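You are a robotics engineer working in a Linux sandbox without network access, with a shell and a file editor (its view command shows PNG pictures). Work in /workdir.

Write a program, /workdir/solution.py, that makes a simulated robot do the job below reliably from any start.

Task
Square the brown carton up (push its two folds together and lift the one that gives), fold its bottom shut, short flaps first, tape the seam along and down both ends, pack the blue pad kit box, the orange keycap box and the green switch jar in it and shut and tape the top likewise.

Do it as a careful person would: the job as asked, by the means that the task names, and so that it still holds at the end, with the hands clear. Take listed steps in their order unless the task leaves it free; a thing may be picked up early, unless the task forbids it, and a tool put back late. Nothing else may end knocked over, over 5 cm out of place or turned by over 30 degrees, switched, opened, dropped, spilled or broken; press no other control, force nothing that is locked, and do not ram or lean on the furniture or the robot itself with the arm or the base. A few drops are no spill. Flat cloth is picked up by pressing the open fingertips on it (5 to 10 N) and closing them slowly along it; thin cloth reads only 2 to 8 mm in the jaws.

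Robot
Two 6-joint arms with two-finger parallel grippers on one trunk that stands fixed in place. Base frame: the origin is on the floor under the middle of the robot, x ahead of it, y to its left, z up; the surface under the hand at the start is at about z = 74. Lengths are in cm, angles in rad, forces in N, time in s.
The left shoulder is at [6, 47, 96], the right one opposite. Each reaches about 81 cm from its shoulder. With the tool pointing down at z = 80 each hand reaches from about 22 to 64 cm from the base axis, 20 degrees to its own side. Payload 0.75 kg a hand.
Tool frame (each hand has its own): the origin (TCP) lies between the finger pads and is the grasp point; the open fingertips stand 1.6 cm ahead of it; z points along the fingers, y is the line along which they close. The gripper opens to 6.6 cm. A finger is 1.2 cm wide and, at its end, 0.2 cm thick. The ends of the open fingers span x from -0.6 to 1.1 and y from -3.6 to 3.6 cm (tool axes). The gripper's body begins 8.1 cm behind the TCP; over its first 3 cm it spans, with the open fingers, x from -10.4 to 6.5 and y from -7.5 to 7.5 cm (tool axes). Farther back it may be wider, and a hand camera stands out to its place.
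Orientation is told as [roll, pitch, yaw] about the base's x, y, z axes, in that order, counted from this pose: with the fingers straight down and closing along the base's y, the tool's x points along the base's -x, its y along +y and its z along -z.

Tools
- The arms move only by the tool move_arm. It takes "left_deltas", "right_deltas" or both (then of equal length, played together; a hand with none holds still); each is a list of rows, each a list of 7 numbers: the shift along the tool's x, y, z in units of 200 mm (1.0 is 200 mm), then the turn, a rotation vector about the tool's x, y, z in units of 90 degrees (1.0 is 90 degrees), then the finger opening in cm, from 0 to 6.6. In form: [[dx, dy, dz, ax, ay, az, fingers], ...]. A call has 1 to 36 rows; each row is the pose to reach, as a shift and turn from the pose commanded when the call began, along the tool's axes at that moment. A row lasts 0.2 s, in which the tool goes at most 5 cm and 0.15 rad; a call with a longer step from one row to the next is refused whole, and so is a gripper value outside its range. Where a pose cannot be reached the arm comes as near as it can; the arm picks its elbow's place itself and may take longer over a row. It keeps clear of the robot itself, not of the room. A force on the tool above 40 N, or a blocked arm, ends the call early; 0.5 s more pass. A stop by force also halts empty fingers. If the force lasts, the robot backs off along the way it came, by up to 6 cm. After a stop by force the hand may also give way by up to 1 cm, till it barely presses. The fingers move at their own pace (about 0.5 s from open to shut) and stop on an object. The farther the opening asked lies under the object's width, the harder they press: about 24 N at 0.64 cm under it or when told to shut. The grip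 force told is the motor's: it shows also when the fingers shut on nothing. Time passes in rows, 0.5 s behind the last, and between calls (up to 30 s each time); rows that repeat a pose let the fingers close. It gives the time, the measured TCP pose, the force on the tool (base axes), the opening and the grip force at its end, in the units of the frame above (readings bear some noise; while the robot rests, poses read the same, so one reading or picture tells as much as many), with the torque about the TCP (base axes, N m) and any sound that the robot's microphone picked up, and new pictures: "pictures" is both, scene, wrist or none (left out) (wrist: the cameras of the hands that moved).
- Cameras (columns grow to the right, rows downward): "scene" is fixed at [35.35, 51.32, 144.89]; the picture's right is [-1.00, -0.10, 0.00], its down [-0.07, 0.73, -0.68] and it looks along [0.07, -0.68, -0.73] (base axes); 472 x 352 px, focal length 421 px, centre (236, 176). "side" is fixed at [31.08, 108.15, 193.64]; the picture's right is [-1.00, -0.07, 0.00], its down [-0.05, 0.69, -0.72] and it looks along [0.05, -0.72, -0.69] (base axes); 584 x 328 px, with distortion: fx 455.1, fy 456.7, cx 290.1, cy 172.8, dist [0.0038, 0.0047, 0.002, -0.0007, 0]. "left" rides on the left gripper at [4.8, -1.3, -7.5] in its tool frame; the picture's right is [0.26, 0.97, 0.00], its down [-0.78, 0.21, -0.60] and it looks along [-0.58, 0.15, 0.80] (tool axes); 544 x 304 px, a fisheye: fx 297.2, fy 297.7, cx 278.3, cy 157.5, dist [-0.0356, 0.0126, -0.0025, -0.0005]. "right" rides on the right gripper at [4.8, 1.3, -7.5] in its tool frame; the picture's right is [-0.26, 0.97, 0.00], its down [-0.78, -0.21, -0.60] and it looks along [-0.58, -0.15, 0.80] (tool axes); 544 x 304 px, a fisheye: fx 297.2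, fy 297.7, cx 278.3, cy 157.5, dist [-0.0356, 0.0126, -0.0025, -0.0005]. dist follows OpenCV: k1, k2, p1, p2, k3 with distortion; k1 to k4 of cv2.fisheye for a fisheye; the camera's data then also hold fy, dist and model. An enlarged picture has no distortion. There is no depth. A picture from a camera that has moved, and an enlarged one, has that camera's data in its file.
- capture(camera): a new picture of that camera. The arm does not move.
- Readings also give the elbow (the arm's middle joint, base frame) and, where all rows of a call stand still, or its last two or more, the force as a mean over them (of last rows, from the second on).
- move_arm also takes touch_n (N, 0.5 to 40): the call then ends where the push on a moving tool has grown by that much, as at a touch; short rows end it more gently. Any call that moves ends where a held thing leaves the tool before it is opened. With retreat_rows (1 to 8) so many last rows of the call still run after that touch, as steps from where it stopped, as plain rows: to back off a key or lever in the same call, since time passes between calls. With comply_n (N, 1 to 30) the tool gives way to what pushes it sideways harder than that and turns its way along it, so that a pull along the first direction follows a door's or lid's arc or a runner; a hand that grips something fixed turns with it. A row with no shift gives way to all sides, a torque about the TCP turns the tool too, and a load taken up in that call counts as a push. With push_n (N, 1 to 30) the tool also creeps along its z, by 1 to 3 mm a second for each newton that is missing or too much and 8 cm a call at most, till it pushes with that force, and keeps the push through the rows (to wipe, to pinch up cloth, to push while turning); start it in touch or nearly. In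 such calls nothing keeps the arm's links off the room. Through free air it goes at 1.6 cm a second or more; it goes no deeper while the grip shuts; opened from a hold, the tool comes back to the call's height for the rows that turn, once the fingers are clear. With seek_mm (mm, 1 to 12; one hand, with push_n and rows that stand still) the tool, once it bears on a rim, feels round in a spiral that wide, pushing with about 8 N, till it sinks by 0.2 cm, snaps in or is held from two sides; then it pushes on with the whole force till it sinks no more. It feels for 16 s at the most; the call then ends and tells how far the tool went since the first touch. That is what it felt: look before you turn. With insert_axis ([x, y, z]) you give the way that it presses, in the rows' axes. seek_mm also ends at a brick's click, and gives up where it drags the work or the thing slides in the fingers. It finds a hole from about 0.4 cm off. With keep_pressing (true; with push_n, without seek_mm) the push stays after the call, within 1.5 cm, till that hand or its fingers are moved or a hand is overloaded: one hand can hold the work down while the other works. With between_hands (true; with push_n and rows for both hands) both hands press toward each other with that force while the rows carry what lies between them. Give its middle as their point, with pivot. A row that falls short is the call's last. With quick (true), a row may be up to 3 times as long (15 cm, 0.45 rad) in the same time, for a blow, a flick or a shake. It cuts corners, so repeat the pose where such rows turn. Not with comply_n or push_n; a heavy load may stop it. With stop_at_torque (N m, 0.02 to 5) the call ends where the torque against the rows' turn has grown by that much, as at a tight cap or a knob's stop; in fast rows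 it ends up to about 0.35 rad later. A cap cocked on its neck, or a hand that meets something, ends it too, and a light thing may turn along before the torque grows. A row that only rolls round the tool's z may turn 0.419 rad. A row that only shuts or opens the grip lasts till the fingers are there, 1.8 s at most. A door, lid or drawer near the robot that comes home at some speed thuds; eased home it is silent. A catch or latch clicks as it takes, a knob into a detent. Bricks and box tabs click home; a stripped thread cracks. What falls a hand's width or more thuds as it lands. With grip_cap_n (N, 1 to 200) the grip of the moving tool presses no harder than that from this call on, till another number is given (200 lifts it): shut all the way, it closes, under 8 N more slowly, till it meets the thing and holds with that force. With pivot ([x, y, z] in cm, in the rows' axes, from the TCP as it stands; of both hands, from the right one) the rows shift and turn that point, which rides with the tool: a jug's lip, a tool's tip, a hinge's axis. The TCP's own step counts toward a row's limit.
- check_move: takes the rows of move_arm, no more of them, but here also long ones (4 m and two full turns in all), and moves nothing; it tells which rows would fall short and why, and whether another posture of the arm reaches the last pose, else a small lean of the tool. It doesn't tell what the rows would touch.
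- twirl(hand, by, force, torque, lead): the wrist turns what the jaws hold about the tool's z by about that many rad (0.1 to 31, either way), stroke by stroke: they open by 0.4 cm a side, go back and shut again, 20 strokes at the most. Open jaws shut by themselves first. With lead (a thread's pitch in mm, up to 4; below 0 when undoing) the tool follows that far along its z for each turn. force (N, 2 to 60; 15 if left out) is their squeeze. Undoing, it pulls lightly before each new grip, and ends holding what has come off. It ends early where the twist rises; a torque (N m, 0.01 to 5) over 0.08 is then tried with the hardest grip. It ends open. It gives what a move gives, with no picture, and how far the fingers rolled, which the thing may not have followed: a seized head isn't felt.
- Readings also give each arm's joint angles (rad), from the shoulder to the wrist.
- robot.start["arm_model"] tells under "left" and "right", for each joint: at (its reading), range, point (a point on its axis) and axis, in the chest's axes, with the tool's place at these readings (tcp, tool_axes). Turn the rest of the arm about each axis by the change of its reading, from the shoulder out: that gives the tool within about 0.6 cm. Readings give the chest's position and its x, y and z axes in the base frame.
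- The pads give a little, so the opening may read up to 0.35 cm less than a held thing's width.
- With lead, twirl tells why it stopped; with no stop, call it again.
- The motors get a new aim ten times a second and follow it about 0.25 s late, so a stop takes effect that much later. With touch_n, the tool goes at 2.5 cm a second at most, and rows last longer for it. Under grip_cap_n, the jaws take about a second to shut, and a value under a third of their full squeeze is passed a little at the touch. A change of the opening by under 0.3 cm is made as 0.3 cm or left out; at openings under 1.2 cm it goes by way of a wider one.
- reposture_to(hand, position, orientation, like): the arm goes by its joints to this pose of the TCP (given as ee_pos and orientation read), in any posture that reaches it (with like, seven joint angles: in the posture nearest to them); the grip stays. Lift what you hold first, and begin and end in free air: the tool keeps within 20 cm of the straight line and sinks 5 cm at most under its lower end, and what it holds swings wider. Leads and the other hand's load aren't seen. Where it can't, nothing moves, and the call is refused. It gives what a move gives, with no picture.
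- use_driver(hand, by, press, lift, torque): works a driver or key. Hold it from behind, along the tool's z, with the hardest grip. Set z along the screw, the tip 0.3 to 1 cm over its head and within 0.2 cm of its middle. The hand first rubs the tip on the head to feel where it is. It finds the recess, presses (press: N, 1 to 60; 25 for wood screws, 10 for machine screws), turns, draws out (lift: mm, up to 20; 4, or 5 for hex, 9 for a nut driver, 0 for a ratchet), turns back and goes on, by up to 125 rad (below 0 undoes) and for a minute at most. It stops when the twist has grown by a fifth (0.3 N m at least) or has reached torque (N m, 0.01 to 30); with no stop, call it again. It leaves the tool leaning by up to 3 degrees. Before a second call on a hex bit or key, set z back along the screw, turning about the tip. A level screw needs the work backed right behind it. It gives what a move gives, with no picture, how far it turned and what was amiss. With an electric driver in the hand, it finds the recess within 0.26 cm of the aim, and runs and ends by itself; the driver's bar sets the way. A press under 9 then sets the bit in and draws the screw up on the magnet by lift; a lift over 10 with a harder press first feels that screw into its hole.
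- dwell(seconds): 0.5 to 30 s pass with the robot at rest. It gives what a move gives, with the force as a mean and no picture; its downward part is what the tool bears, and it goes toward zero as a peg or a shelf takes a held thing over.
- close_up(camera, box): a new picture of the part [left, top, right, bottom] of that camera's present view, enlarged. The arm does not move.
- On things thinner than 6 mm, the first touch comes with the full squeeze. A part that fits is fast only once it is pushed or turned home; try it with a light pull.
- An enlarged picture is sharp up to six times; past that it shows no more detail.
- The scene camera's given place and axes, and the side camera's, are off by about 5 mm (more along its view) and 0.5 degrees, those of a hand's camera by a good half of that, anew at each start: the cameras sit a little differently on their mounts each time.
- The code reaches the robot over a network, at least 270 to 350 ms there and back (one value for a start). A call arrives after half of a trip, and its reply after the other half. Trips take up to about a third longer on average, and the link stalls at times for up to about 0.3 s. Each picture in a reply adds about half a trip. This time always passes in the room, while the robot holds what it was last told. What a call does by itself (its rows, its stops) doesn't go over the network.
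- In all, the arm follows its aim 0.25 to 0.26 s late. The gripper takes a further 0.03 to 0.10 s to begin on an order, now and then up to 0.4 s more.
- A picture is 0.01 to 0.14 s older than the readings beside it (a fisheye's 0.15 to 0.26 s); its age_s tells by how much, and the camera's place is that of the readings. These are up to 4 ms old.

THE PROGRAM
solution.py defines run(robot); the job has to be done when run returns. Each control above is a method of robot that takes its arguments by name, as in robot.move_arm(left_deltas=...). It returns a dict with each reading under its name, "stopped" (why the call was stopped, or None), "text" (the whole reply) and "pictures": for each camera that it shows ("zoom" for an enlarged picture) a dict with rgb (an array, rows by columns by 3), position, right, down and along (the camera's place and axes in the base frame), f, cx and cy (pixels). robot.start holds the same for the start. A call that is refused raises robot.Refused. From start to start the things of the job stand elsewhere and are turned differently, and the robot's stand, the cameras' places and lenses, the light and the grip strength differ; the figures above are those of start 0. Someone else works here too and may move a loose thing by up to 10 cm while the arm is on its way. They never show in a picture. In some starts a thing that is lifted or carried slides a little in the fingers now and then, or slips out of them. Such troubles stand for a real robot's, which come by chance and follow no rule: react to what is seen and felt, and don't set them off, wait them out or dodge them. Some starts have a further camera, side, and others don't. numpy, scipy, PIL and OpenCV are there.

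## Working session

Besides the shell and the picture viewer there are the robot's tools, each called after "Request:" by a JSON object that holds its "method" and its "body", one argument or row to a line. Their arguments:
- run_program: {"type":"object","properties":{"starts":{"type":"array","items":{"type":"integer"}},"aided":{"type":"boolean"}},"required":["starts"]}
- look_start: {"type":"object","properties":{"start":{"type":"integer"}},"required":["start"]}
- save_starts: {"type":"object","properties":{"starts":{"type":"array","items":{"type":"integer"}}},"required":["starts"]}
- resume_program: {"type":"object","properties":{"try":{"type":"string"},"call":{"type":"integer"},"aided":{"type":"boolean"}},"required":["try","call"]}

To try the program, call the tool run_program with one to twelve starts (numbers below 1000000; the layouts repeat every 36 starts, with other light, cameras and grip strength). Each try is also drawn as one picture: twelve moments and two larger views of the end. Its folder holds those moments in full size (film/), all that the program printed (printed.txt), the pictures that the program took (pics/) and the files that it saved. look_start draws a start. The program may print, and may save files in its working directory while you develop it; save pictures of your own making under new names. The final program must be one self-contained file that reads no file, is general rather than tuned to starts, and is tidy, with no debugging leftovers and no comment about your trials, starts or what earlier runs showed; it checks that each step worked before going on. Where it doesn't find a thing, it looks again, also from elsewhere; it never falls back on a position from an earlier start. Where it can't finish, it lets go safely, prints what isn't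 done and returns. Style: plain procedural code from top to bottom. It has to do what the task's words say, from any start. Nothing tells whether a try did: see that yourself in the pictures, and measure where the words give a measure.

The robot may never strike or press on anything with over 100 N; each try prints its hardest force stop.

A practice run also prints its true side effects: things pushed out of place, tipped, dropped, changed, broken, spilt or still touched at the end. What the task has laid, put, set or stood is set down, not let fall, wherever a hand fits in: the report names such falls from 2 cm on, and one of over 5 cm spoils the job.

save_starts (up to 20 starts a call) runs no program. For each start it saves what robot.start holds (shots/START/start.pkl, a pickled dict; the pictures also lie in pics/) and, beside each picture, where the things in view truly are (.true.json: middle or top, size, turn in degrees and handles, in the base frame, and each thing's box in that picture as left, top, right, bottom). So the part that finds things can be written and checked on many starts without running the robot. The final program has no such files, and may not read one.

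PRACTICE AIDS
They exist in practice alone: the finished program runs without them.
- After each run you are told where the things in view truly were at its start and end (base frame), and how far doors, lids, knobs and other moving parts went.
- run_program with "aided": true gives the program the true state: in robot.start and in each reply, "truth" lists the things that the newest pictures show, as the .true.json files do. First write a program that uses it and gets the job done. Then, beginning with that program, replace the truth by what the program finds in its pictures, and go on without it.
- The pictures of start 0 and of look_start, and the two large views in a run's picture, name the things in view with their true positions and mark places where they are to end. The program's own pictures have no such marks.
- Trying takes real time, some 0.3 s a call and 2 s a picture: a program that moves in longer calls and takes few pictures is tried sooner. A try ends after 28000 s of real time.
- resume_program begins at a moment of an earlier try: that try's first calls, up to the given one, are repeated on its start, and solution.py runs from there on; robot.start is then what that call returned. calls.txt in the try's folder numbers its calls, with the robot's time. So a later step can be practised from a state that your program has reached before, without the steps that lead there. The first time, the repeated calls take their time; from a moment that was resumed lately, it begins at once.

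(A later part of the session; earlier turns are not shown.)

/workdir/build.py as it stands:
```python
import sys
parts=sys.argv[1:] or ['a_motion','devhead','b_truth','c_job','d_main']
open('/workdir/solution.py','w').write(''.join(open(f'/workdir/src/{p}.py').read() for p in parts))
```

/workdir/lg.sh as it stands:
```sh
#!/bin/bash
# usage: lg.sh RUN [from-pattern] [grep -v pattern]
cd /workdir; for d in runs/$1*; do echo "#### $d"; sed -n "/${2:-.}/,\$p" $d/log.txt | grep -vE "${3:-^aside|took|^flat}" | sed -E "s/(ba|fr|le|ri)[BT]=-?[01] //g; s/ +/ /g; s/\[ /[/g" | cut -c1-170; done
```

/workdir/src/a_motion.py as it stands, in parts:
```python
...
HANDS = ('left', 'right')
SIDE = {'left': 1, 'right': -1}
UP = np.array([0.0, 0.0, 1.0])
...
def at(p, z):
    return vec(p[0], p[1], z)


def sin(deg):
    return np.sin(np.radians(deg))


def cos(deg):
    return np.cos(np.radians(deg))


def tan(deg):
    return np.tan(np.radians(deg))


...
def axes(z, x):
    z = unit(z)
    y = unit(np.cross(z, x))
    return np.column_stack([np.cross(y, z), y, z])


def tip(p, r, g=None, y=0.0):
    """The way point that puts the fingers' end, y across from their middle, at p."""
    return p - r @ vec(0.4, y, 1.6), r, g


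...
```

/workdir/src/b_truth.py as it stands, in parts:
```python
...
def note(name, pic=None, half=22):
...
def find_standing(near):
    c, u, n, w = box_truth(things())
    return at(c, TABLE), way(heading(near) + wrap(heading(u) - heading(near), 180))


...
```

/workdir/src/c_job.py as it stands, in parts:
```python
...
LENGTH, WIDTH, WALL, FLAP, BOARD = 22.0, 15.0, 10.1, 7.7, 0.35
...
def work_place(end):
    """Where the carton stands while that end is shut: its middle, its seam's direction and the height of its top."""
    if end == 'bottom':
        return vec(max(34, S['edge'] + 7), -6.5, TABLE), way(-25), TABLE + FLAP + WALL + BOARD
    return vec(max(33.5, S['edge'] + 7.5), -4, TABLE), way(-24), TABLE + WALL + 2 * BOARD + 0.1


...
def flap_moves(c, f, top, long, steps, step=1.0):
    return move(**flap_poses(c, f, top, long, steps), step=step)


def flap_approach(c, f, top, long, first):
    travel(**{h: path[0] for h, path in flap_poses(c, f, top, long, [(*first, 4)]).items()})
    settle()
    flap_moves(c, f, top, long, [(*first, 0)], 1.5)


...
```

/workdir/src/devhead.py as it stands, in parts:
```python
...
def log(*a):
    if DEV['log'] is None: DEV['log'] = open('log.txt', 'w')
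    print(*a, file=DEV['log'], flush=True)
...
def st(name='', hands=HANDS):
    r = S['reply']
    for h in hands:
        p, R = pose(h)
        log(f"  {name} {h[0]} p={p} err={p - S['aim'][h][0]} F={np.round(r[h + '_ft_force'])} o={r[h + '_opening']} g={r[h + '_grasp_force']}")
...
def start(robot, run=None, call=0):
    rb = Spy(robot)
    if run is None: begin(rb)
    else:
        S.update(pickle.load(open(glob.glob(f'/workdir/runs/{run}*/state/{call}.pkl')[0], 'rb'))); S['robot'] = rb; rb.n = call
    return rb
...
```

```bash
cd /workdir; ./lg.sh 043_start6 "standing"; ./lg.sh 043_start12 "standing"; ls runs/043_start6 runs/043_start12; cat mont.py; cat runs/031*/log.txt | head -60
```

```text
#### runs/043_start6
standing: t=264 c=[34.8 -5.8 86.6] az=155 w=[-0. -0. -1.] leW=88 
== standing call 222 t=264
 90 l p=[29.1 -3.1 94.6] err=[0.7 -0. 1.2] F=[2. -2. 8.] o=0.0 g=22.9
 90 r p=[40.7 -8. 94. ] err=[-0.6 0.6 0.7] F=[-9. -6. 4.] o=0.0 g=22.1
s90: t=280 c=[35.1 -6.1 86.6] az=155 w=[-0. -0. -1.] frT=3 leB=81 leW=87 riB=73 
 over l p=[27.1 -1.9 89.9] err=[1.4 0.1 0.9] F=[10. -11. 5.] o=0.0 g=22.6
 over r p=[43. -8.7 89.1] err=[-0.9 1. 0.1] F=[-12. -5. 1.] o=0.0 g=22.1
over: t=283 c=[35.1 -5.9 86.7] az=155 w=[-0. -0. -1.] frT=3 leB=143 leW=87 riB=142 
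shorts: t=334 c=[35. -6.4 86.6] az=154 w=[-0. -0. -1.] leB=95 leW=87 riB=96 
== shorts call 243 t=334
l60: t=350 c=[35.2 -7.7 86.6] az=149 w=[-0. -0. -1.] baB=61 baT=6 frB=28 frT=-4 leB=91 leW=87 riB=89 
 longs l p=[37.4 -4.2 98.6] err=[0.7 -1.4 6.1] F=[5. -3. 37.] o=2.05 g=29.4
 longs r p=[34.4 -9.8 93.6] err=[0.7 0.3 1.2] F=[4. 6. 7.] o=0.0 g=22.5
longs: t=353 c=[34.1 -9.5 86.3] az=149 w=[-0. -0. -1.] baB=78 baT=20 frB=24 frT=-20 leB=91 leW=87 riB=89 
released: t=378 c=[33.5 -9.6 86.6] az=153 w=[-0. -0. -1.] baB=46 baT=10 frB=12 frT=-8 leB=88 leW=89 riB=87 
== longs call 266 t=378
FAILED longs
#### runs/043_start12
standing: t=299 c=[33.4 -5.5 86.6] az=158 w=[-0. -0. -1.] leW=85 
== standing call 244 t=299
 90 l p=[28. -3.2 95.4] err=[1.2 -0.2 2. ] F=[4. -2. 10.] o=0.0 g=24.0
 90 r p=[39.8 -6.9 97.2] err=[-0.2 1.1 3.9] F=[-13. -8. 24.] o=2.02 g=32.5
s90: t=316 c=[33.7 -4.9 86.6] az=158 w=[-0. -0. -1.] baB=-4 baT=-6 frT=9 leB=52 leW=86 riB=70 
 over l p=[25.5 -2. 90. ] err=[1.3 0. 1. ] F=[7. -8. 6.] o=0.0 g=23.9
 over r p=[41.7 -7.9 89.3] err=[-1. 1.1 0.3] F=[-13. -8. 2.] o=0.0 g=25.7
over: t=319 c=[33.8 -5.1 86.6] az=158 w=[-0. -0. -1.] frT=3 leB=147 leW=88 riB=142 
shorts: t=370 c=[34.1 -5.8 86.6] az=157 w=[-0. -0. -1.] leB=94 leW=87 riB=94 
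== shorts call 265 t=370
l60: t=387 c=[34. -7.2 86.6] az=152 w=[-0. -0. -1.] baB=65 baT=7 frB=30 frT=-5 leB=94 leW=87 riB=93 
 longs l p=[36.5 -3.3 98.8] err=[0.8 -1.2 6.3] F=[1. -0. 39.] o=2.16 g=33.0
 longs r p=[33.2 -9.5 93.4] err=[0.2 0.1 1. ] F=[1. -3. 13.] o=0.0 g=24.9
longs: t=390 c=[33.2 -8.6 86.4] az=152 w=[-0. -0. -1.] baB=90 baT=18 frB=27 frT=-16 leB=94 leW=87 riB=93 
released: t=416 c=[33.2 -8.6 86.6] az=154 w=[-0. -0. -1.] baB=53 baT=9 frB=13 frT=-7 leB=90 leW=88 riB=89 
== longs call 289 t=416
FAILED longs
runs/043_start12:
calls.txt
film
film.png
log.txt
pics
printed.txt
s01_squared.png
s02_squared.png
s03_standing.png
s04_over.png
s05_longs.png
solution.py
state

runs/043_start6:
calls.txt
film
film.png
log.txt
pics
printed.txt
s01_squared.png
s02_standing.png
s03_over.png
s04_longs.png
solution.py
state
import sys
from PIL import Image, ImageDraw
def mont(files,out='v/m.png',cols=3,scale=1.0):
    ims=[Image.open(f).convert('RGB') for f in files]
    if scale!=1: ims=[i.resize((int(i.size[0]*scale),int(i.size[1]*scale)),Image.LANCZOS) for i in ims]
    W=max(i.size[0] for i in ims);H=max(i.size[1] for i in ims)
    cols=min(cols,len(ims))
    M=Image.new('RGB',(W*cols,H*((len(ims)+cols-1)//cols)))
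    for k,i in enumerate(ims):
        ImageDraw.Draw(i).text((2,2),files[k].split('/')[-1][:-4],fill=(0,255,255))
        M.paste(i,((k%cols)*W,(k//cols)*H))
    M.save(out)
if __name__=='__main__':
    mont(sys.argv[3:],cols=int(sys.argv[1]),scale=float(sys.argv[2]))
s: c=[36.42 -5.04 86.6 ] u=[-0.2  -0.98  0.  ] w=[-0. -0. -1.] baB=-0 baT=0 frB=0 frT=1 leB=95 leT=1 leW=87 riB=95 riT=-0 
pinch: c=[36.22 -5.04 86.75] u=[-0.2  -0.98  0.  ] w=[ 0.02 -0.   -1.  ] baB=-0 baT=0 frB=0 frT=1 leB=90 leT=1 leW=87 riB=89 riT=-0 
yawed: c=[35.98 -2.72 86.82] u=[ 1.   -0.01  0.  ] w=[-0.   -0.01 -1.  ] baB=-0 baT=0 frB=-1 frT=0 leB=90 leT=1 leW=87 riB=89 riT=-0 
free: c=[35.98 -2.82 86.6 ] u=[ 1.   -0.01  0.  ] w=[-0. -0. -1.] baB=-0 baT=0 frB=-1 frT=0 leB=89 leT=1 leW=87 riB=88 riT=-0 
== along x after call 299
(10, 6.5, 4, 30): c=[36.4  -2.72 86.6 ] u=[1. 0. 0.] w=[-0. -0. -1.] baB=8 baT=0 frB=8 frT=0 leB=89 leT=1 leW=87 riB=88 riT=-0 
   t=420.9 l p=[ 36.88   3.58 100.47] err=[ 0.45  0.62 -0.18] F=[-7.0, 11.9, -3.2] o=4.07 g=1.6
   t=420.9 r p=[ 36.54  -8.79 100.63] err=[ 0.22 -0.18 -0.02] F=[-5.8, -9.7, -2.2] o=4.1 g=1.2
(25, 6.3, 4, 35): c=[36.5  -2.82 86.6 ] u=[1. 0. 0.] w=[-0. -0. -1.] baB=22 baT=0 frB=21 frT=0 leB=89 leT=1 leW=87 riB=88 riT=-0 
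   t=423.3 l p=[ 37.07   2.25 100.22] err=[0.65 0.64 0.1 ] F=[1.5, 2.6, 6.9] o=4.03 g=0.5
   t=423.3 r p=[ 36.62  -7.55 100.33] err=[ 0.29 -0.29  0.21] F=[-0.2, -5.8, 7.6] o=4.07 g=1.1
(40, 6, 3, 40): c=[36.5  -2.82 86.6 ] u=[1. 0. 0.] w=[-0. -0. -1.] baB=38 baT=1 frB=36 frT=0 leB=89 leT=1 leW=87 riB=88 riT=-0 
   t=426.1 l p=[37.13  1.25 99.3 ] err=[0.72 0.28 0.49] F=[4.6, -3.8, 9.1] o=2.96 g=0.1
   t=426.1 r p=[36.61 -6.56 99.49] err=[0.27 0.05 0.68] F=[1.2, -1.5, 8.0] o=2.96 g=0.0
(60, 5.5, 2, 42): c=[36.5  -2.72 86.6 ] u=[1. 0. 0.] w=[-0. -0. -1.] baB=54 baT=1 frB=52 frT=1 leB=89 leT=1 leW=87 riB=89 riT=-0 
   t=428.6 l p=[37.18  0.55 97.67] err=[0.77 0.14 0.96] F=[1.3, -1.3, 9.0] o=1.86 g=0.0
   t=428.6 r p=[36.62 -5.7  97.81] err=[0.28 0.36 1.1 ] F=[0.9, 1.1, 8.9] o=1.98 g=0.1
(75, 5, 0, 42): c=[36.5  -2.62 86.6 ] u=[1. 0. 0.] w=[-0. -0. -1.] baB=68 baT=2 frB=66 frT=3 leB=89 leT=1 leW=87 riB=89 riT=-0 
   t=431.5 l p=[36.97  0.87 95.69] err=[ 0.55 -0.14  1.07] F=[2.0, -1.6, 9.1] o=0.0 g=22.6
   t=431.5 r p=[36.43 -5.95 95.64] err=[0.09 0.71 1.02] F=[1.6, 2.1, 9.4] o=0.0 g=22.4
(92, 4.7, 0, 42): c=[36.5  -2.62 86.6 ] u=[1. 0. 0.] w=[-0. -0. -1.] baB=83 baT=2 frB=79 frT=3 leB=89 leT=1 leW=87 riB=90 riT=-0 
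   t=433.6 l p=[36.9   0.82 94.18] err=[ 0.48 -0.22  1.01] F=[2.4, -3.5, 9.1] o=0.0 g=23.0
   t=433.6 r p=[36.38 -5.91 94.18] err=[0.04 0.78 1.01] F=[2.6, 3.9, 8.5] o=0.0 g=23.2
(98, 4.7, 0, 42): c=[36.5  -2.62 86.6 ] u=[1. 0. 0.] w=[-0. -0. -1.] baB=89 baT=2 frB=84 frT=3 leB=90 leT=1 leW=87 riB=90 riT=-0 
   t=436.1 l p=[36.88  0.88 93.61] err=[ 0.46 -0.16  0.93] F=[1.7, -4.3, 7.7] o=0.0 g=22.4
   t=436.1 r p=[36.36 -5.93 93.65] err=[0.02 0.76 0.97] F=[1.4, 2.9, 8.6] o=0.0 g=22.5
== longs after call 330
released: c=[36.4  -2.62 86.6 ] u=[1. 0. 0.] w=[-0. -0. -1.] baB=53 baT=2 frB=51 frT=2 leB=89 leT=1 leW=88 riB=89 riT=-0 
== released after call 335
```

```bash
cd /workdir; python3 mont.py 2 1.0 runs/043_start6/s03_over.png runs/043_start6/s04_longs.png runs/043_start12/s04_over.png runs/043_start12/s05_longs.png; tail -40 runs/031*/solution.py
```

```text
import sys; sys.path.insert(0,'/workdir')
from dev import *
def run(robot):
    robot=start(robot,'030',286)
    Z=lambda n: zoom(n,(36,-4,92),18,'side')
    rim=91.45
    c,u,n,w=trb('s',dry=((37.3,-5.7,86.6),(-.25,-.97,0),(0,0,-1)))
    out=np.cross(u,UP); out=-out if out[0]>0 else out
    R=axes(-UP,x=u)
    P=vec(c[0],c[1],rim)
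    move(left=swing('left',vec(33,22,106),DOWN_AXES,4))
    move(right=[(P+7.7*out+11*UP,R,4),(P+7.7*out+5.5*UP,R)]); move(right=[(None,None,0)]*3); trb('pinch')
    ang=(-90-np.degrees(np.arctan2(out[1],out[0])))%360
    g=vec(36,-3,rim)
    move(right=[(P+t*(g-P)+turn(UP,ang*t)@out*7.7+5.5*UP,turn(UP,ang*t)@R) for t in np.linspace(.125,1,8)],step=2); trb('yawed')
    p,R=S['aim']['right']
    move(right=[(None,None,3)]*2+[(p+5.5*UP,R)])
    c,u,n,w=trb('free',dry=((36,-3,86.6),(1,0,0),(0,0,-1)))
    mark('along x')
    f=u if u[0]>0 else -u; l=np.cross(UP,f)
    def H(side,al,r,g,le=20,off=0):
        inw=-side*l
        z=np.sin(np.radians(le))*inw-np.cos(np.radians(le))*UP
        a=np.radians(al)
        q=vec(c[0],c[1],91.8)+(r*np.sin(a)-7.5-0.35*np.cos(a))*inw+(r*np.cos(a)+0.35*np.sin(a))*UP+off*f
        R=axes(z,x=-f)
        return (tip(q,R,(0.4,side*g/2,1.6)),R,g)
    B=lambda *a:dict(left=[H(1,*x) for x in a],right=[H(-1,*x) for x in a])
    move(left=swing('left',*H(1,-8,11,4,30)),right=swing('right',*H(-1,-8,11,4,30)))
    move(**B((-12,6.5,4,30))); settle(); Z('a')
    for a in ((10,6.5,4,30),(25,6.3,4,35),(40,6,3,40),(60,5.5,2,42),(75,5,0,42),(92,4.7,0,42),(98,4.7,0,42)):
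        move(**B(a),step=1); trb(a); st('')
        if a[0] in (25,60,92): Z(a[0])
    mark('longs')
    robot.dwell(seconds=10)
    move(**B((60,5.5,0,42),(40,6,0,42),(20,10,0,42))); trb('released'); Z('rel')
    mark('released')
```

View /workdir/v/m.png

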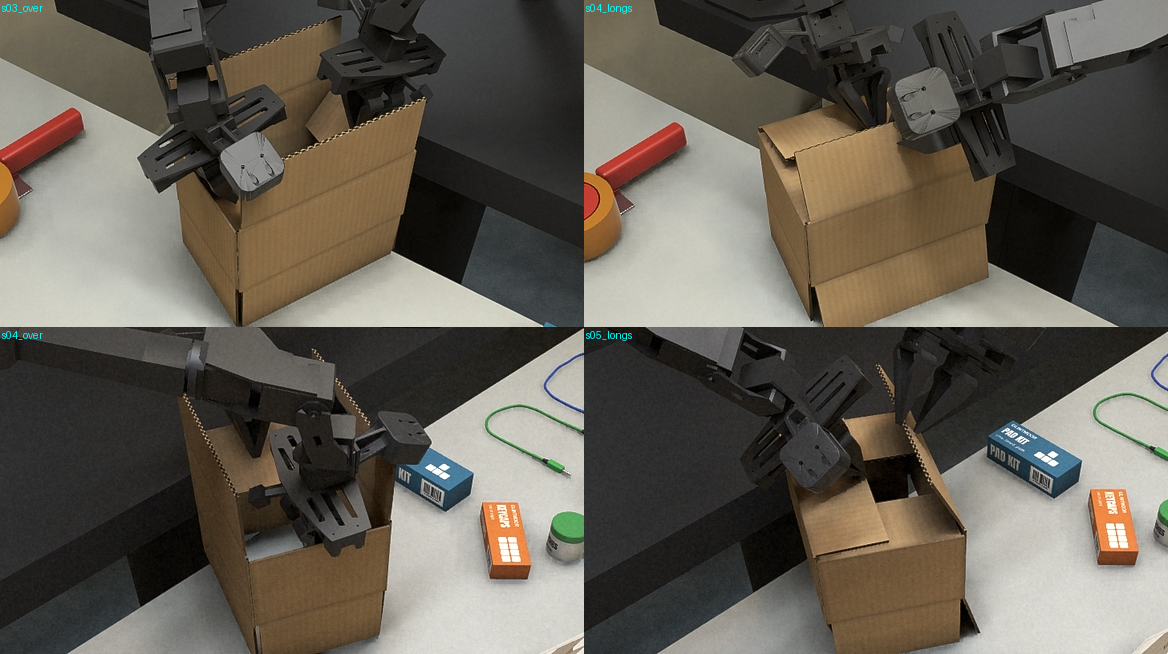

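```bash
cd /workdir; cat dry.py | head -60; cat > src/t_x.py <<'EOF'


def run(robot):
    robot = start(robot, '043_start6', 243)
    variant = int(os.getcwd().split('/')[-1][:3]) % 2
    _, f, top = work_place('bottom')
    c, f = find_standing(f)
    log('variant', variant)
    global flap_poses
    def flap_poses(c, f, top, long, steps):
        paths = {}
        for h in HANDS:
            inward = -SIDE[h] * np.cross(UP, f) if long else SIDE[h] * f
            x = -f if long else SIDE[h] * np.cross(UP, f)
            hinge = at(c, top - BOARD * (1 if long else 2)) - (WIDTH if long else LENGTH) / 2 * inward
            paths[h] = []
            for angle, radius, g, lean, back, rise in steps:
                r = axes(tan(lean) * inward - tan(18 if variant and h == 'left' else back) * x - UP, x)
                p = hinge + (radius * sin(angle) - BOARD * cos(angle)) * inward + (radius * cos(angle) + BOARD * sin(angle) + rise) * UP
                paths[h].append(tip(p, r, g, -np.sign(r[:, 1] @ inward) * g / 2))
        return paths
    flap_approach(c, f, top, True, (-15, 6.5, 4, 28, 0))
    st('a'); note('a', True, 14)
    for s in [(0, 6.5, 4, 30, 0, 0), (10, 6.5, 4, 30, 0, 0), (18, 6.4, 4, 33, 0, 0), (25, 6.3, 4, 35, 0, 0), (32, 6.2, 4, 37, 0, 0), (40, 6, 3, 40, 0, 0), (60, 5.5, 2, 42, 0, 0), (75, 5, 2, 42, 0, 0), (92, 4.7, 1, 42, 0, 0)]:
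        flap_moves(c, f, top, True, [s])
        st(s[0]); note(s[0], True if s[0] in (25, 40, 92) else None, 14)
EOF
python3 build.py a_motion devhead b_truth c_job t_x
```

```text
import sys,os,json,glob; sys.path.insert(0,'/workdir'); os.chdir('/tmp')
import solution as M
from solution import *
DEV['log']=sys.stdout
n=int(sys.argv[1]) if len(sys.argv)>1 else 6
T={t['name']:t for f in glob.glob(f'/workdir/shots/{n}/pics/*.true.json') for t in json.load(open(f))['things']}
class Fake:
    Refused=Exception
    start=pickle.load(open(f'/workdir/shots/{n}/start.pkl','rb'))
    def __getattr__(s,name):
        def f(**k):
            r=dict(S['reply']); r['stopped']=None; r['text']=''; r['truth']=[]
            for h in S['aim']:
                p,R=S['aim'][h]; r[h+'_ee_pos']=list(p); r[h+'_orientation']=list(Rot.from_matrix(R@DOWN_AXES.T).as_euler('xyz'))
            return r
        return f
for k in ('st','zoom','shot','gun_note','bear_down'): setattr(M,k,lambda *a,**k:True)
M.note=lambda n,*a: None
ST={}
l0=M.lead
def lead(h,p,r):
    ST.setdefault(h,[]).append(np.r_[joints(h,p,r),stretch(h,p,r)]); return l0(h,p,r)
M.lead=lead
def mark(n):
    print('--',n,*[f"| {h[0]} d{a[:,6].max():.1f} q3 {abs(a[:,3]).max():.2f} q4 {a[:,4].min():.2f}..{a[:,4].max():.2f} q5 {abs(a[:,5]).max():.2f}" for h,a in ((h,np.array(v)) for h,v in sorted(ST.items()))]); ST.clear()
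M.mark=mark
t0=M.take_item
def take_item(n,pitches=(0,)):
    o=t0(n,pitches); S['held']=n,o; return o
M.take_item=take_item
f0=M.fingers
def fingers(g,hands,**k):
    f0(g,hands,**k)
    if g>0 and 'held' in S:
        n,(p,al,tcp,r)=S.pop('held'); p1,r1=S['aim']['left']; m=r1@r.T
        T[n]['centre']=p1+m@(p-tcp); T[n]['yaw']=heading(m@al)
M.fingers=fingers
M.things=lambda *a:{}
M.need=lambda *a:None
M.flaps=lambda *a:[95]
M.box_truth=lambda T:[UP]*4
t=T['brown carton']; flat=[at(t['centre'],74),way(t['yaw'])]
M.find_flat=lambda: tuple(flat)
d0=M.drag
def drag(c,u,g): d0(c,u,g); flat[:]=g,way(-90)
M.drag=drag
TH=[2,38,90,90,90,90,90]
M.find_tube=lambda:(*flat,TH.pop(0))
S['T']=T
S['edge']=EDGES[n]
M.find_standing=lambda f:work_place('bottom' if f@work_place('bottom')[1]>0.99999 else 'top')[:2]
M.find_item=lambda n:(at(T[n]['centre'],74),way(T[n]['yaw']))
g=T.get('red tape gun') or dict(centre=[t['centre'][0]+2,t['centre'][1]-37,0],yaw=-10)
M.find_gun=lambda:(at(g['centre'],74),way(g['yaw']))
if __name__=='__main__': M.run(Fake())
```

Request:
{"method": "resume_program", "body": {
  "try": "043_start6",
  "call": 243,
  "aided": true
}}

```text
start 6: the program ran to its end; ended at 369 s after 41 calls; force stops 0; side effects: carton back bottom is still touched; carton front bottom is still touched; picture: runs/044_start6/film.png
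truly, at the start (base frame, cm): brown carton middle [47.3, -4.0, 74.2], turned -90.0 degrees; blue pad kit box middle [37.4, 24.0, 75.9], turned 142.0 degrees; brown carton inside top [42.8, -4.0, 81.8], turned -90.0 degrees; orange keycap box middle [49.8, 21.0, 75.3], turned -90.0 degrees; green switch jar middle [60.3, 19.0, 76.2], turned -90.0 degrees; brown carton front bottom flap middle [38.4, -4.0, 74.2], turned to 0.0 degrees (shut 90.0, open 0.0); brown carton left bottom flap middle [38.8, -0.5, 74.8], turned to 0.0 degrees (shut 90.0, open 0.0); brown carton back bottom flap middle [38.4, -19.0, 75.1], turned to 0.0 degrees (shut 90.0, open 0.0); brown carton left wall middle [47.3, -0.5, 74.8], turned to 2.0 degrees (shut 90.0, open 0.0); brown carton right bottom flap middle [38.8, -22.5, 74.4], turned to -0.0 degrees (shut 90.0, open 0.0); brown carton back wall middle [47.3, -19.0, 75.1], turned to 178.0 degrees (shut 90.0, open 0.0); brown carton right wall middle [47.3, -22.5, 74.4], turned to 2.0 degrees (shut 90.0, open 0.0); brown carton left top flap middle [55.8, -0.5, 74.8], turned to 0.0 degrees (shut 90.0, open 0.0); brown carton front top flap middle [56.2, -4.0, 74.2], turned to 0.0 degrees (shut 90.0, open 0.0); brown carton back top flap middle [56.2, -19.0, 75.1], turned to 0.0 degrees (shut 90.0, open 0.0); green plug middle [48.4, 48.5, 74.5], turned -90.0 degrees
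truly, at the end (base frame, cm): brown carton middle [39.2, 0.0, 86.6], turned 152.0 degrees; blue pad kit box middle [37.1, 27.8, 75.9], turned -180.0 degrees; brown carton inside top [35.6, -6.8, 91.1], turned 152.0 degrees; orange keycap box middle [51.1, 24.1, 75.3], turned -90.0 degrees; green switch jar middle [59.9, 26.1, 76.3], turned -91.0 degrees; brown carton front bottom flap middle [37.4, -3.3, 92.4], turned to 80.4 degrees (shut 90.0, open 0.0); brown carton back bottom flap middle [33.2, -10.0, 92.5], turned to 78.5 degrees (shut 90.0, open 0.0); brown carton left bottom flap middle [41.9, -9.9, 91.4], turned to 89.5 degrees (shut 90.0, open 0.0); brown carton right bottom flap middle [28.7, -3.3, 91.4], turned to 89.4 degrees (shut 90.0, open 0.0); brown carton back wall middle [31.5, -13.3, 86.6], turned to 92.5 degrees (shut 90.0, open 0.0); brown carton left wall middle [45.2, -11.8, 86.6], turned to 87.5 degrees (shut 90.0, open 0.0); brown carton right wall middle [25.4, -1.4, 86.6], turned to 87.5 degrees (shut 90.0, open 0.0); brown carton front top flap middle [39.1, 0.0, 77.8], turned to 1.1 degrees (shut 90.0, open 0.0); brown carton back top flap middle [31.5, -13.2, 77.8], turned to 1.6 degrees (shut 90.0, open 0.0); brown carton left top flap middle [45.2, -11.8, 78.2], turned to -0.0 degrees (shut 90.0, open 0.0); brown carton right top flap middle [25.4, -1.4, 78.2], turned to 0.0 degrees (shut 90.0, open 0.0)
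truly, parts that move: brown carton front bottom flap turns from 90 (shut) to 0 (open) degrees: 0 at the start, -1.5 to 80.4 on the way, 80.4 at the end; brown carton left bottom flap turns from 90 (shut) to 0 (open) degrees: 0 at the start, 0 to 145.2 on the way, 89.5 at the end; brown carton back bottom flap turns from 90 (shut) to 0 (open) degrees: 0 at the start, -1.3 to 78.5 on the way, 78.5 at the end; brown carton left wall turns from 90 (shut) to 0 (open) degrees: 2 at the start, 2 to 132.6 on the way, 87.5 at the end; brown carton right bottom flap turns from 90 (shut) to 0 (open) degrees: -0 at the start, -0 to 142.4 on the way, 89.4 at the end; brown carton back wall turns from 90 (shut) to 0 (open) degrees: 178 at the start, 47.4 to 178 on the way, 92.5 at the end; brown carton right wall turns from 90 (shut) to 0 (open) degrees: 2 at the start, 2 to 132.6 on the way, 87.5 at the end; brown carton left top flap turns from 90 (shut) to 0 (open) degrees: 0 at the start, 0 to 0 on the way, -0 at the end
```

Request:
{"method": "resume_program", "body": {
  "try": "043_start6",
  "call": 243,
  "aided": true
}}

```text
start 6: the program ran to its end; ended at 369 s after 41 calls; force stops 0; side effects: carton back bottom is still touched; carton front bottom is still touched; picture: runs/045_start6/film.png
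truly, at the start (base frame, cm): brown carton middle [47.3, -4.0, 74.2], turned -90.0 degrees; blue pad kit box middle [37.4, 24.0, 75.9], turned 142.0 degrees; brown carton inside top [42.8, -4.0, 81.8], turned -90.0 degrees; orange keycap box middle [49.8, 21.0, 75.3], turned -90.0 degrees; green switch jar middle [60.3, 19.0, 76.2], turned -90.0 degrees; brown carton front bottom flap middle [38.4, -4.0, 74.2], turned to 0.0 degrees (shut 90.0, open 0.0); brown carton left bottom flap middle [38.8, -0.5, 74.8], turned to 0.0 degrees (shut 90.0, open 0.0); brown carton back bottom flap middle [38.4, -19.0, 75.1], turned to 0.0 degrees (shut 90.0, open 0.0); brown carton left wall middle [47.3, -0.5, 74.8], turned to 2.0 degrees (shut 90.0, open 0.0); brown carton right bottom flap middle [38.8, -22.5, 74.4], turned to -0.0 degrees (shut 90.0, open 0.0); brown carton back wall middle [47.3, -19.0, 75.1], turned to 178.0 degrees (shut 90.0, open 0.0); brown carton right wall middle [47.3, -22.5, 74.4], turned to 2.0 degrees (shut 90.0, open 0.0); brown carton left top flap middle [55.8, -0.5, 74.8], turned to 0.0 degrees (shut 90.0, open 0.0); brown carton front top flap middle [56.2, -4.0, 74.2], turned to 0.0 degrees (shut 90.0, open 0.0); brown carton back top flap middle [56.2, -19.0, 75.1], turned to 0.0 degrees (shut 90.0, open 0.0); green plug middle [48.4, 48.5, 74.5], turned -90.0 degrees
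truly, at the end (base frame, cm): brown carton middle [39.4, 0.2, 86.6], turned 152.0 degrees; blue pad kit box middle [37.1, 27.8, 75.9], turned -180.0 degrees; brown carton inside top [35.8, -6.6, 91.1], turned 152.0 degrees; orange keycap box middle [51.1, 24.1, 75.3], turned -90.0 degrees; green switch jar middle [59.9, 26.1, 76.3], turned -91.0 degrees; brown carton back bottom flap middle [33.4, -9.8, 92.5], turned to 77.7 degrees (shut 90.0, open 0.0); brown carton front bottom flap middle [37.6, -3.2, 92.2], turned to 82.6 degrees (shut 90.0, open 0.0); brown carton right bottom flap middle [28.9, -3.2, 91.4], turned to 89.4 degrees (shut 90.0, open 0.0); brown carton left bottom flap middle [42.1, -9.8, 91.4], turned to 89.5 degrees (shut 90.0, open 0.0); brown carton back wall middle [31.7, -13.1, 86.6], turned to 92.5 degrees (shut 90.0, open 0.0); brown carton right wall middle [25.6, -1.2, 86.6], turned to 87.5 degrees (shut 90.0, open 0.0); brown carton left wall middle [45.4, -11.7, 86.6], turned to 87.5 degrees (shut 90.0, open 0.0); brown carton front top flap middle [39.4, 0.1, 77.8], turned to 1.2 degrees (shut 90.0, open 0.0); brown carton back top flap middle [31.7, -13.1, 77.8], turned to 0.7 degrees (shut 90.0, open 0.0); brown carton right top flap middle [25.7, -1.2, 78.2], turned to 0.0 degrees (shut 90.0, open 0.0); brown carton left top flap middle [45.4, -11.7, 78.2], turned to -0.0 degrees (shut 90.0, open 0.0)
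truly, parts that move: brown carton front bottom flap turns from 90 (shut) to 0 (open) degrees: 0 at the start, -1.5 to 82.6 on the way, 82.6 at the end; brown carton left bottom flap turns from 90 (shut) to 0 (open) degrees: 0 at the start, 0 to 94.9 on the way, 89.5 at the end; brown carton back bottom flap turns from 90 (shut) to 0 (open) degrees: 0 at the start, -1.3 to 77.7 on the way, 77.7 at the end; brown carton left wall turns from 90 (shut) to 0 (open) degrees: 2 at the start, 2 to 87.5 on the way, 87.5 at the end; brown carton right bottom flap turns from 90 (shut) to 0 (open) degrees: -0 at the start, -0 to 95.7 on the way, 89.4 at the end; brown carton back wall turns from 90 (shut) to 0 (open) degrees: 178 at the start, 92.5 to 178 on the way, 92.5 at the end; brown carton right wall turns from 90 (shut) to 0 (open) degrees: 2 at the start, 2 to 87.5 on the way, 87.5 at the end; brown carton left top flap turns from 90 (shut) to 0 (open) degrees: 0 at the start, 0 to 0 on the way, -0 at the end
```

```bash
cd /workdir; ./lg.sh 044; ./lg.sh 045
```

```text
#### runs/044_start6
variant 0
 a l p=[39. 1.1 99.6] err=[0. -0. -0.7] F=[13. -13. 2.] o=3.99 g=0.1
 a r p=[31.5 -14.4 100.5] err=[-0.2 -0.2 0.2] F=[-2. 1. 3.] o=3.99 g=0.0
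a: t=345 c=[35. -6.4 86.6] az=154 w=[-0. -0. -1.] leB=95 leW=87 riB=96 
 0 l p=[38.5 -0.2 100.8] err=[0.1 0.1 0.1] F=[-9. 12. -4.] o=4.03 g=0.2
 0 r p=[32.4 -13.1 100.7] err=[-0. -0.3 0. ] F=[-4. -6. -3.] o=4.03 g=0.1
0: t=349 c=[35. -6.5 86.6] az=154 w=[-0. -0. -1.] leB=92 leW=87 riB=93 
 10 l p=[38.6 -0.7 100.8] err=[0.8 0.6 0.2] F=[-8. 14. -2.] o=4.03 g=0.7
 10 r p=[32.9 -12.1 100.7] err=[0.1 -0.3 0.1] F=[-5. -8. -2.] o=4.03 g=0.8
10: t=351 c=[35.3 -6.4 86.6] az=154 w=[-0. -0. -1.] baB=7 frB=5 leB=92 leW=87 riB=89 
 18 l p=[38.5 -1.2 100.3] err=[1. 0.8 -0.1] F=[12. -8. 6.] o=4.07 g=1.6
 18 r p=[33.2 -11.4 100.5] err=[0. -0.3 0.1] F=[-0. -2. 6.] o=4.03 g=0.9
18: t=353 c=[35.2 -6.3 86.6] az=153 w=[-0. -0. -1.] baB=14 frB=12 leB=92 leW=87 riB=89 
 25 l p=[38.7 -1.4 100.3] err=[1.4 1.1 0.2] F=[7. -1. 6.] o=4.07 g=2.2
 25 r p=[33.5 -10.8 100.3] err=[0.1 -0.3 0.1] F=[-2. -4. 7.] o=4.07 g=1.2
25: t=355 c=[35.4 -6.6 86.6] az=153 w=[-0. -0. -1.] baB=22 frB=14 leB=92 leW=87 riB=89 
 32 l p=[38.4 -2. 100.1] err=[1.4 1. 0.4] F=[11. -5. 8.] o=4.03 g=1.0
 32 r p=[33.8 -10.4 100. ] err=[0.1 -0.3 0.2] F=[-1. -3. 7.] o=4.03 g=1.1
32: t=358 c=[35.4 -6.6 86.6] az=153 w=[-0. -0. -1.] baB=29 frB=22 leB=92 leW=87 riB=89 
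 40 l p=[38.2 -2.5 99.7] err=[1.2 0.6 0.8] F=[10. -6. 8.] o=3.0 g=0.0
 40 r p=[33.9 -10. 99.1] err=[0.2 -0.1 0.3] F=[3. 2. 5.] o=3.0 g=0.1
40: t=360 c=[35.4 -6.6 86.6] az=153 w=[-0. -0. -1.] baB=38 frB=31 leB=92 leW=87 riB=89 
 60 l p=[37.8 -3.3 98.1] err=[1. 0.3 1.4] F=[3. -1. 10.] o=1.94 g=0.0
 60 r p=[34.3 -9.3 97.8] err=[0.4 0.1 1. ] F=[-1. 2. 9.] o=1.94 g=0.0
60: t=363 c=[35.4 -6.7 86.6] az=153 w=[-0. -0. -1.] baB=53 frB=49 leB=89 leW=87 riB=89 
 75 l p=[37.4 -3.8 96.8] err=[0.7 -0. 1.5] F=[4. -3. 10.] o=1.94 g=0.1
 75 r p=[34.5 -9.2 96.4] err=[0.4 0.2 1.1] F=[2. 2. 9.] o=1.9 g=0.0
75: t=366 c=[35.4 -6.7 86.6] az=153 w=[-0. -0. -1.] baB=65 frB=64 leB=89 leW=87 riB=89 
 92 l p=[37.2 -3.8 95. ] err=[0.4 -0.4 1.5] F=[2. -4. 8.] o=0.91 g=0.1
 92 r p=[34.3 -9.3 94.6] err=[0.4 0.3 1.1] F=[2. 4. 8.] o=0.91 g=0.0
92: t=368 c=[35.4 -6.7 86.6] az=153 w=[-0. -0. -1.] baB=78 frB=80 leB=89 leW=88 riB=89 
#### runs/045_start6
variant 1
 a l p=[38.6 1.3 100.4] err=[-0. -0. 0.] F=[-0. -1. 4.] o=3.99 g=0.0
 a r p=[31.6 -14.4 100.5] err=[-0.1 -0.2 0.1] F=[0. 1. 3.] o=3.99 g=0.1
a: t=345 c=[35. -6.4 86.6] az=154 w=[-0. -0. -1.] leB=95 leW=87 riB=96 
 0 l p=[38.1 -0.1 100.8] err=[0.2 -0. 0. ] F=[-8. 9. -4.] o=4.03 g=0.2
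 0 r p=[32.3 -13. 100.7] err=[-0. -0.2 0. ] F=[-4. -6. -1.] o=4.03 g=1.0
0: t=349 c=[35. -6.6 86.7] az=154 w=[-0. -0. -1.] leB=92 leW=87 riB=93 
 10 l p=[38.3 -0.6 100.7] err=[0.8 0.6 -0. ] F=[-6. 12. -2.] o=4.03 g=1.1
 10 r p=[32.9 -12.2 100.7] err=[0.1 -0.4 0. ] F=[-5. -9. -2.] o=4.03 g=1.3
10: t=351 c=[35.2 -6.5 86.6] az=153 w=[-0. -0. -1.] baB=7 frB=6 leB=92 leW=87 riB=93 
 18 l p=[38.2 -1.1 100.6] err=[1. 0.7 0.1] F=[2. 1. 7.] o=4.03 g=1.0
 18 r p=[33.3 -11.4 100.6] err=[0.2 -0.4 0.2] F=[-1. -3. 6.] o=4.03 g=1.6
18: t=353 c=[35.3 -6.4 86.6] az=153 w=[-0. -0. -1.] baB=14 frB=14 leB=92 leW=87 riB=92 
 25 l p=[38. -1.6 100.5] err=[1.1 0.8 0.4] F=[2. 4. 7.] o=4.07 g=1.6
 25 r p=[33.6 -10.9 100.4] err=[0.2 -0.4 0.3] F=[-0. -3. 7.] o=4.03 g=1.3
25: t=355 c=[35.4 -6.4 86.6] az=153 w=[-0. -0. -1.] baB=20 frB=19 leB=92 leW=87 riB=92 
 32 l p=[37.8 -2.2 100.2] err=[1.2 0.7 0.5] F=[2. 5. 8.] o=4.03 g=1.0
 32 r p=[33.9 -10.5 100. ] err=[0.2 -0.4 0.3] F=[-1. -4. 7.] o=4.03 g=1.0
32: t=358 c=[35.4 -6.4 86.6] az=153 w=[-0. -0. -1.] baB=26 frB=26 leB=92 leW=87 riB=92 
 40 l p=[37.8 -2.5 99.5] err=[1.2 0.4 0.7] F=[3. 0. 9.] o=3.0 g=0.0
 40 r p=[34. -10.1 99.2] err=[0.3 -0.1 0.4] F=[3. 2. 6.] o=3.0 g=0.0
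40: t=360 c=[35.5 -6.4 86.6] az=152 w=[-0. -0. -1.] baB=36 frB=35 leB=92 leW=87 riB=92 
 60 l p=[37.5 -3.3 98.1] err=[1.1 0.2 1.4] F=[4. -2. 10.] o=1.9 g=0.1
 60 r p=[34.4 -9.5 97.7] err=[0.5 0. 1. ] F=[-0. 1. 9.] o=1.94 g=0.1
60: t=363 c=[35.5 -6.4 86.6] az=152 w=[-0. -0. -1.] baB=51 frB=51 leB=89 leW=87 riB=89 
 75 l p=[37.1 -3.7 96.7] err=[0.8 -0.1 1.3] F=[2. -3. 9.] o=1.9 g=0.0
 75 r p=[34.6 -9.2 96.4] err=[0.6 0.1 1.1] F=[2. 3. 9.] o=1.9 g=0.1
75: t=365 c=[35.5 -6.4 86.6] az=152 w=[-0. -0. -1.] baB=64 frB=67 leB=89 leW=87 riB=89 
 92 l p=[36.9 -3.7 94.8] err=[0.4 -0.5 1.3] F=[2. -4. 8.] o=0.91 g=0.1
 92 r p=[34.4 -9.4 94.6] err=[0.6 0.3 1.1] F=[3. 3. 8.] o=0.91 g=0.0
92: t=368 c=[35.5 -6.4 86.6] az=152 w=[-0. -0. -1.] baB=77 frB=82 leB=90 leW=88 riB=89 
```

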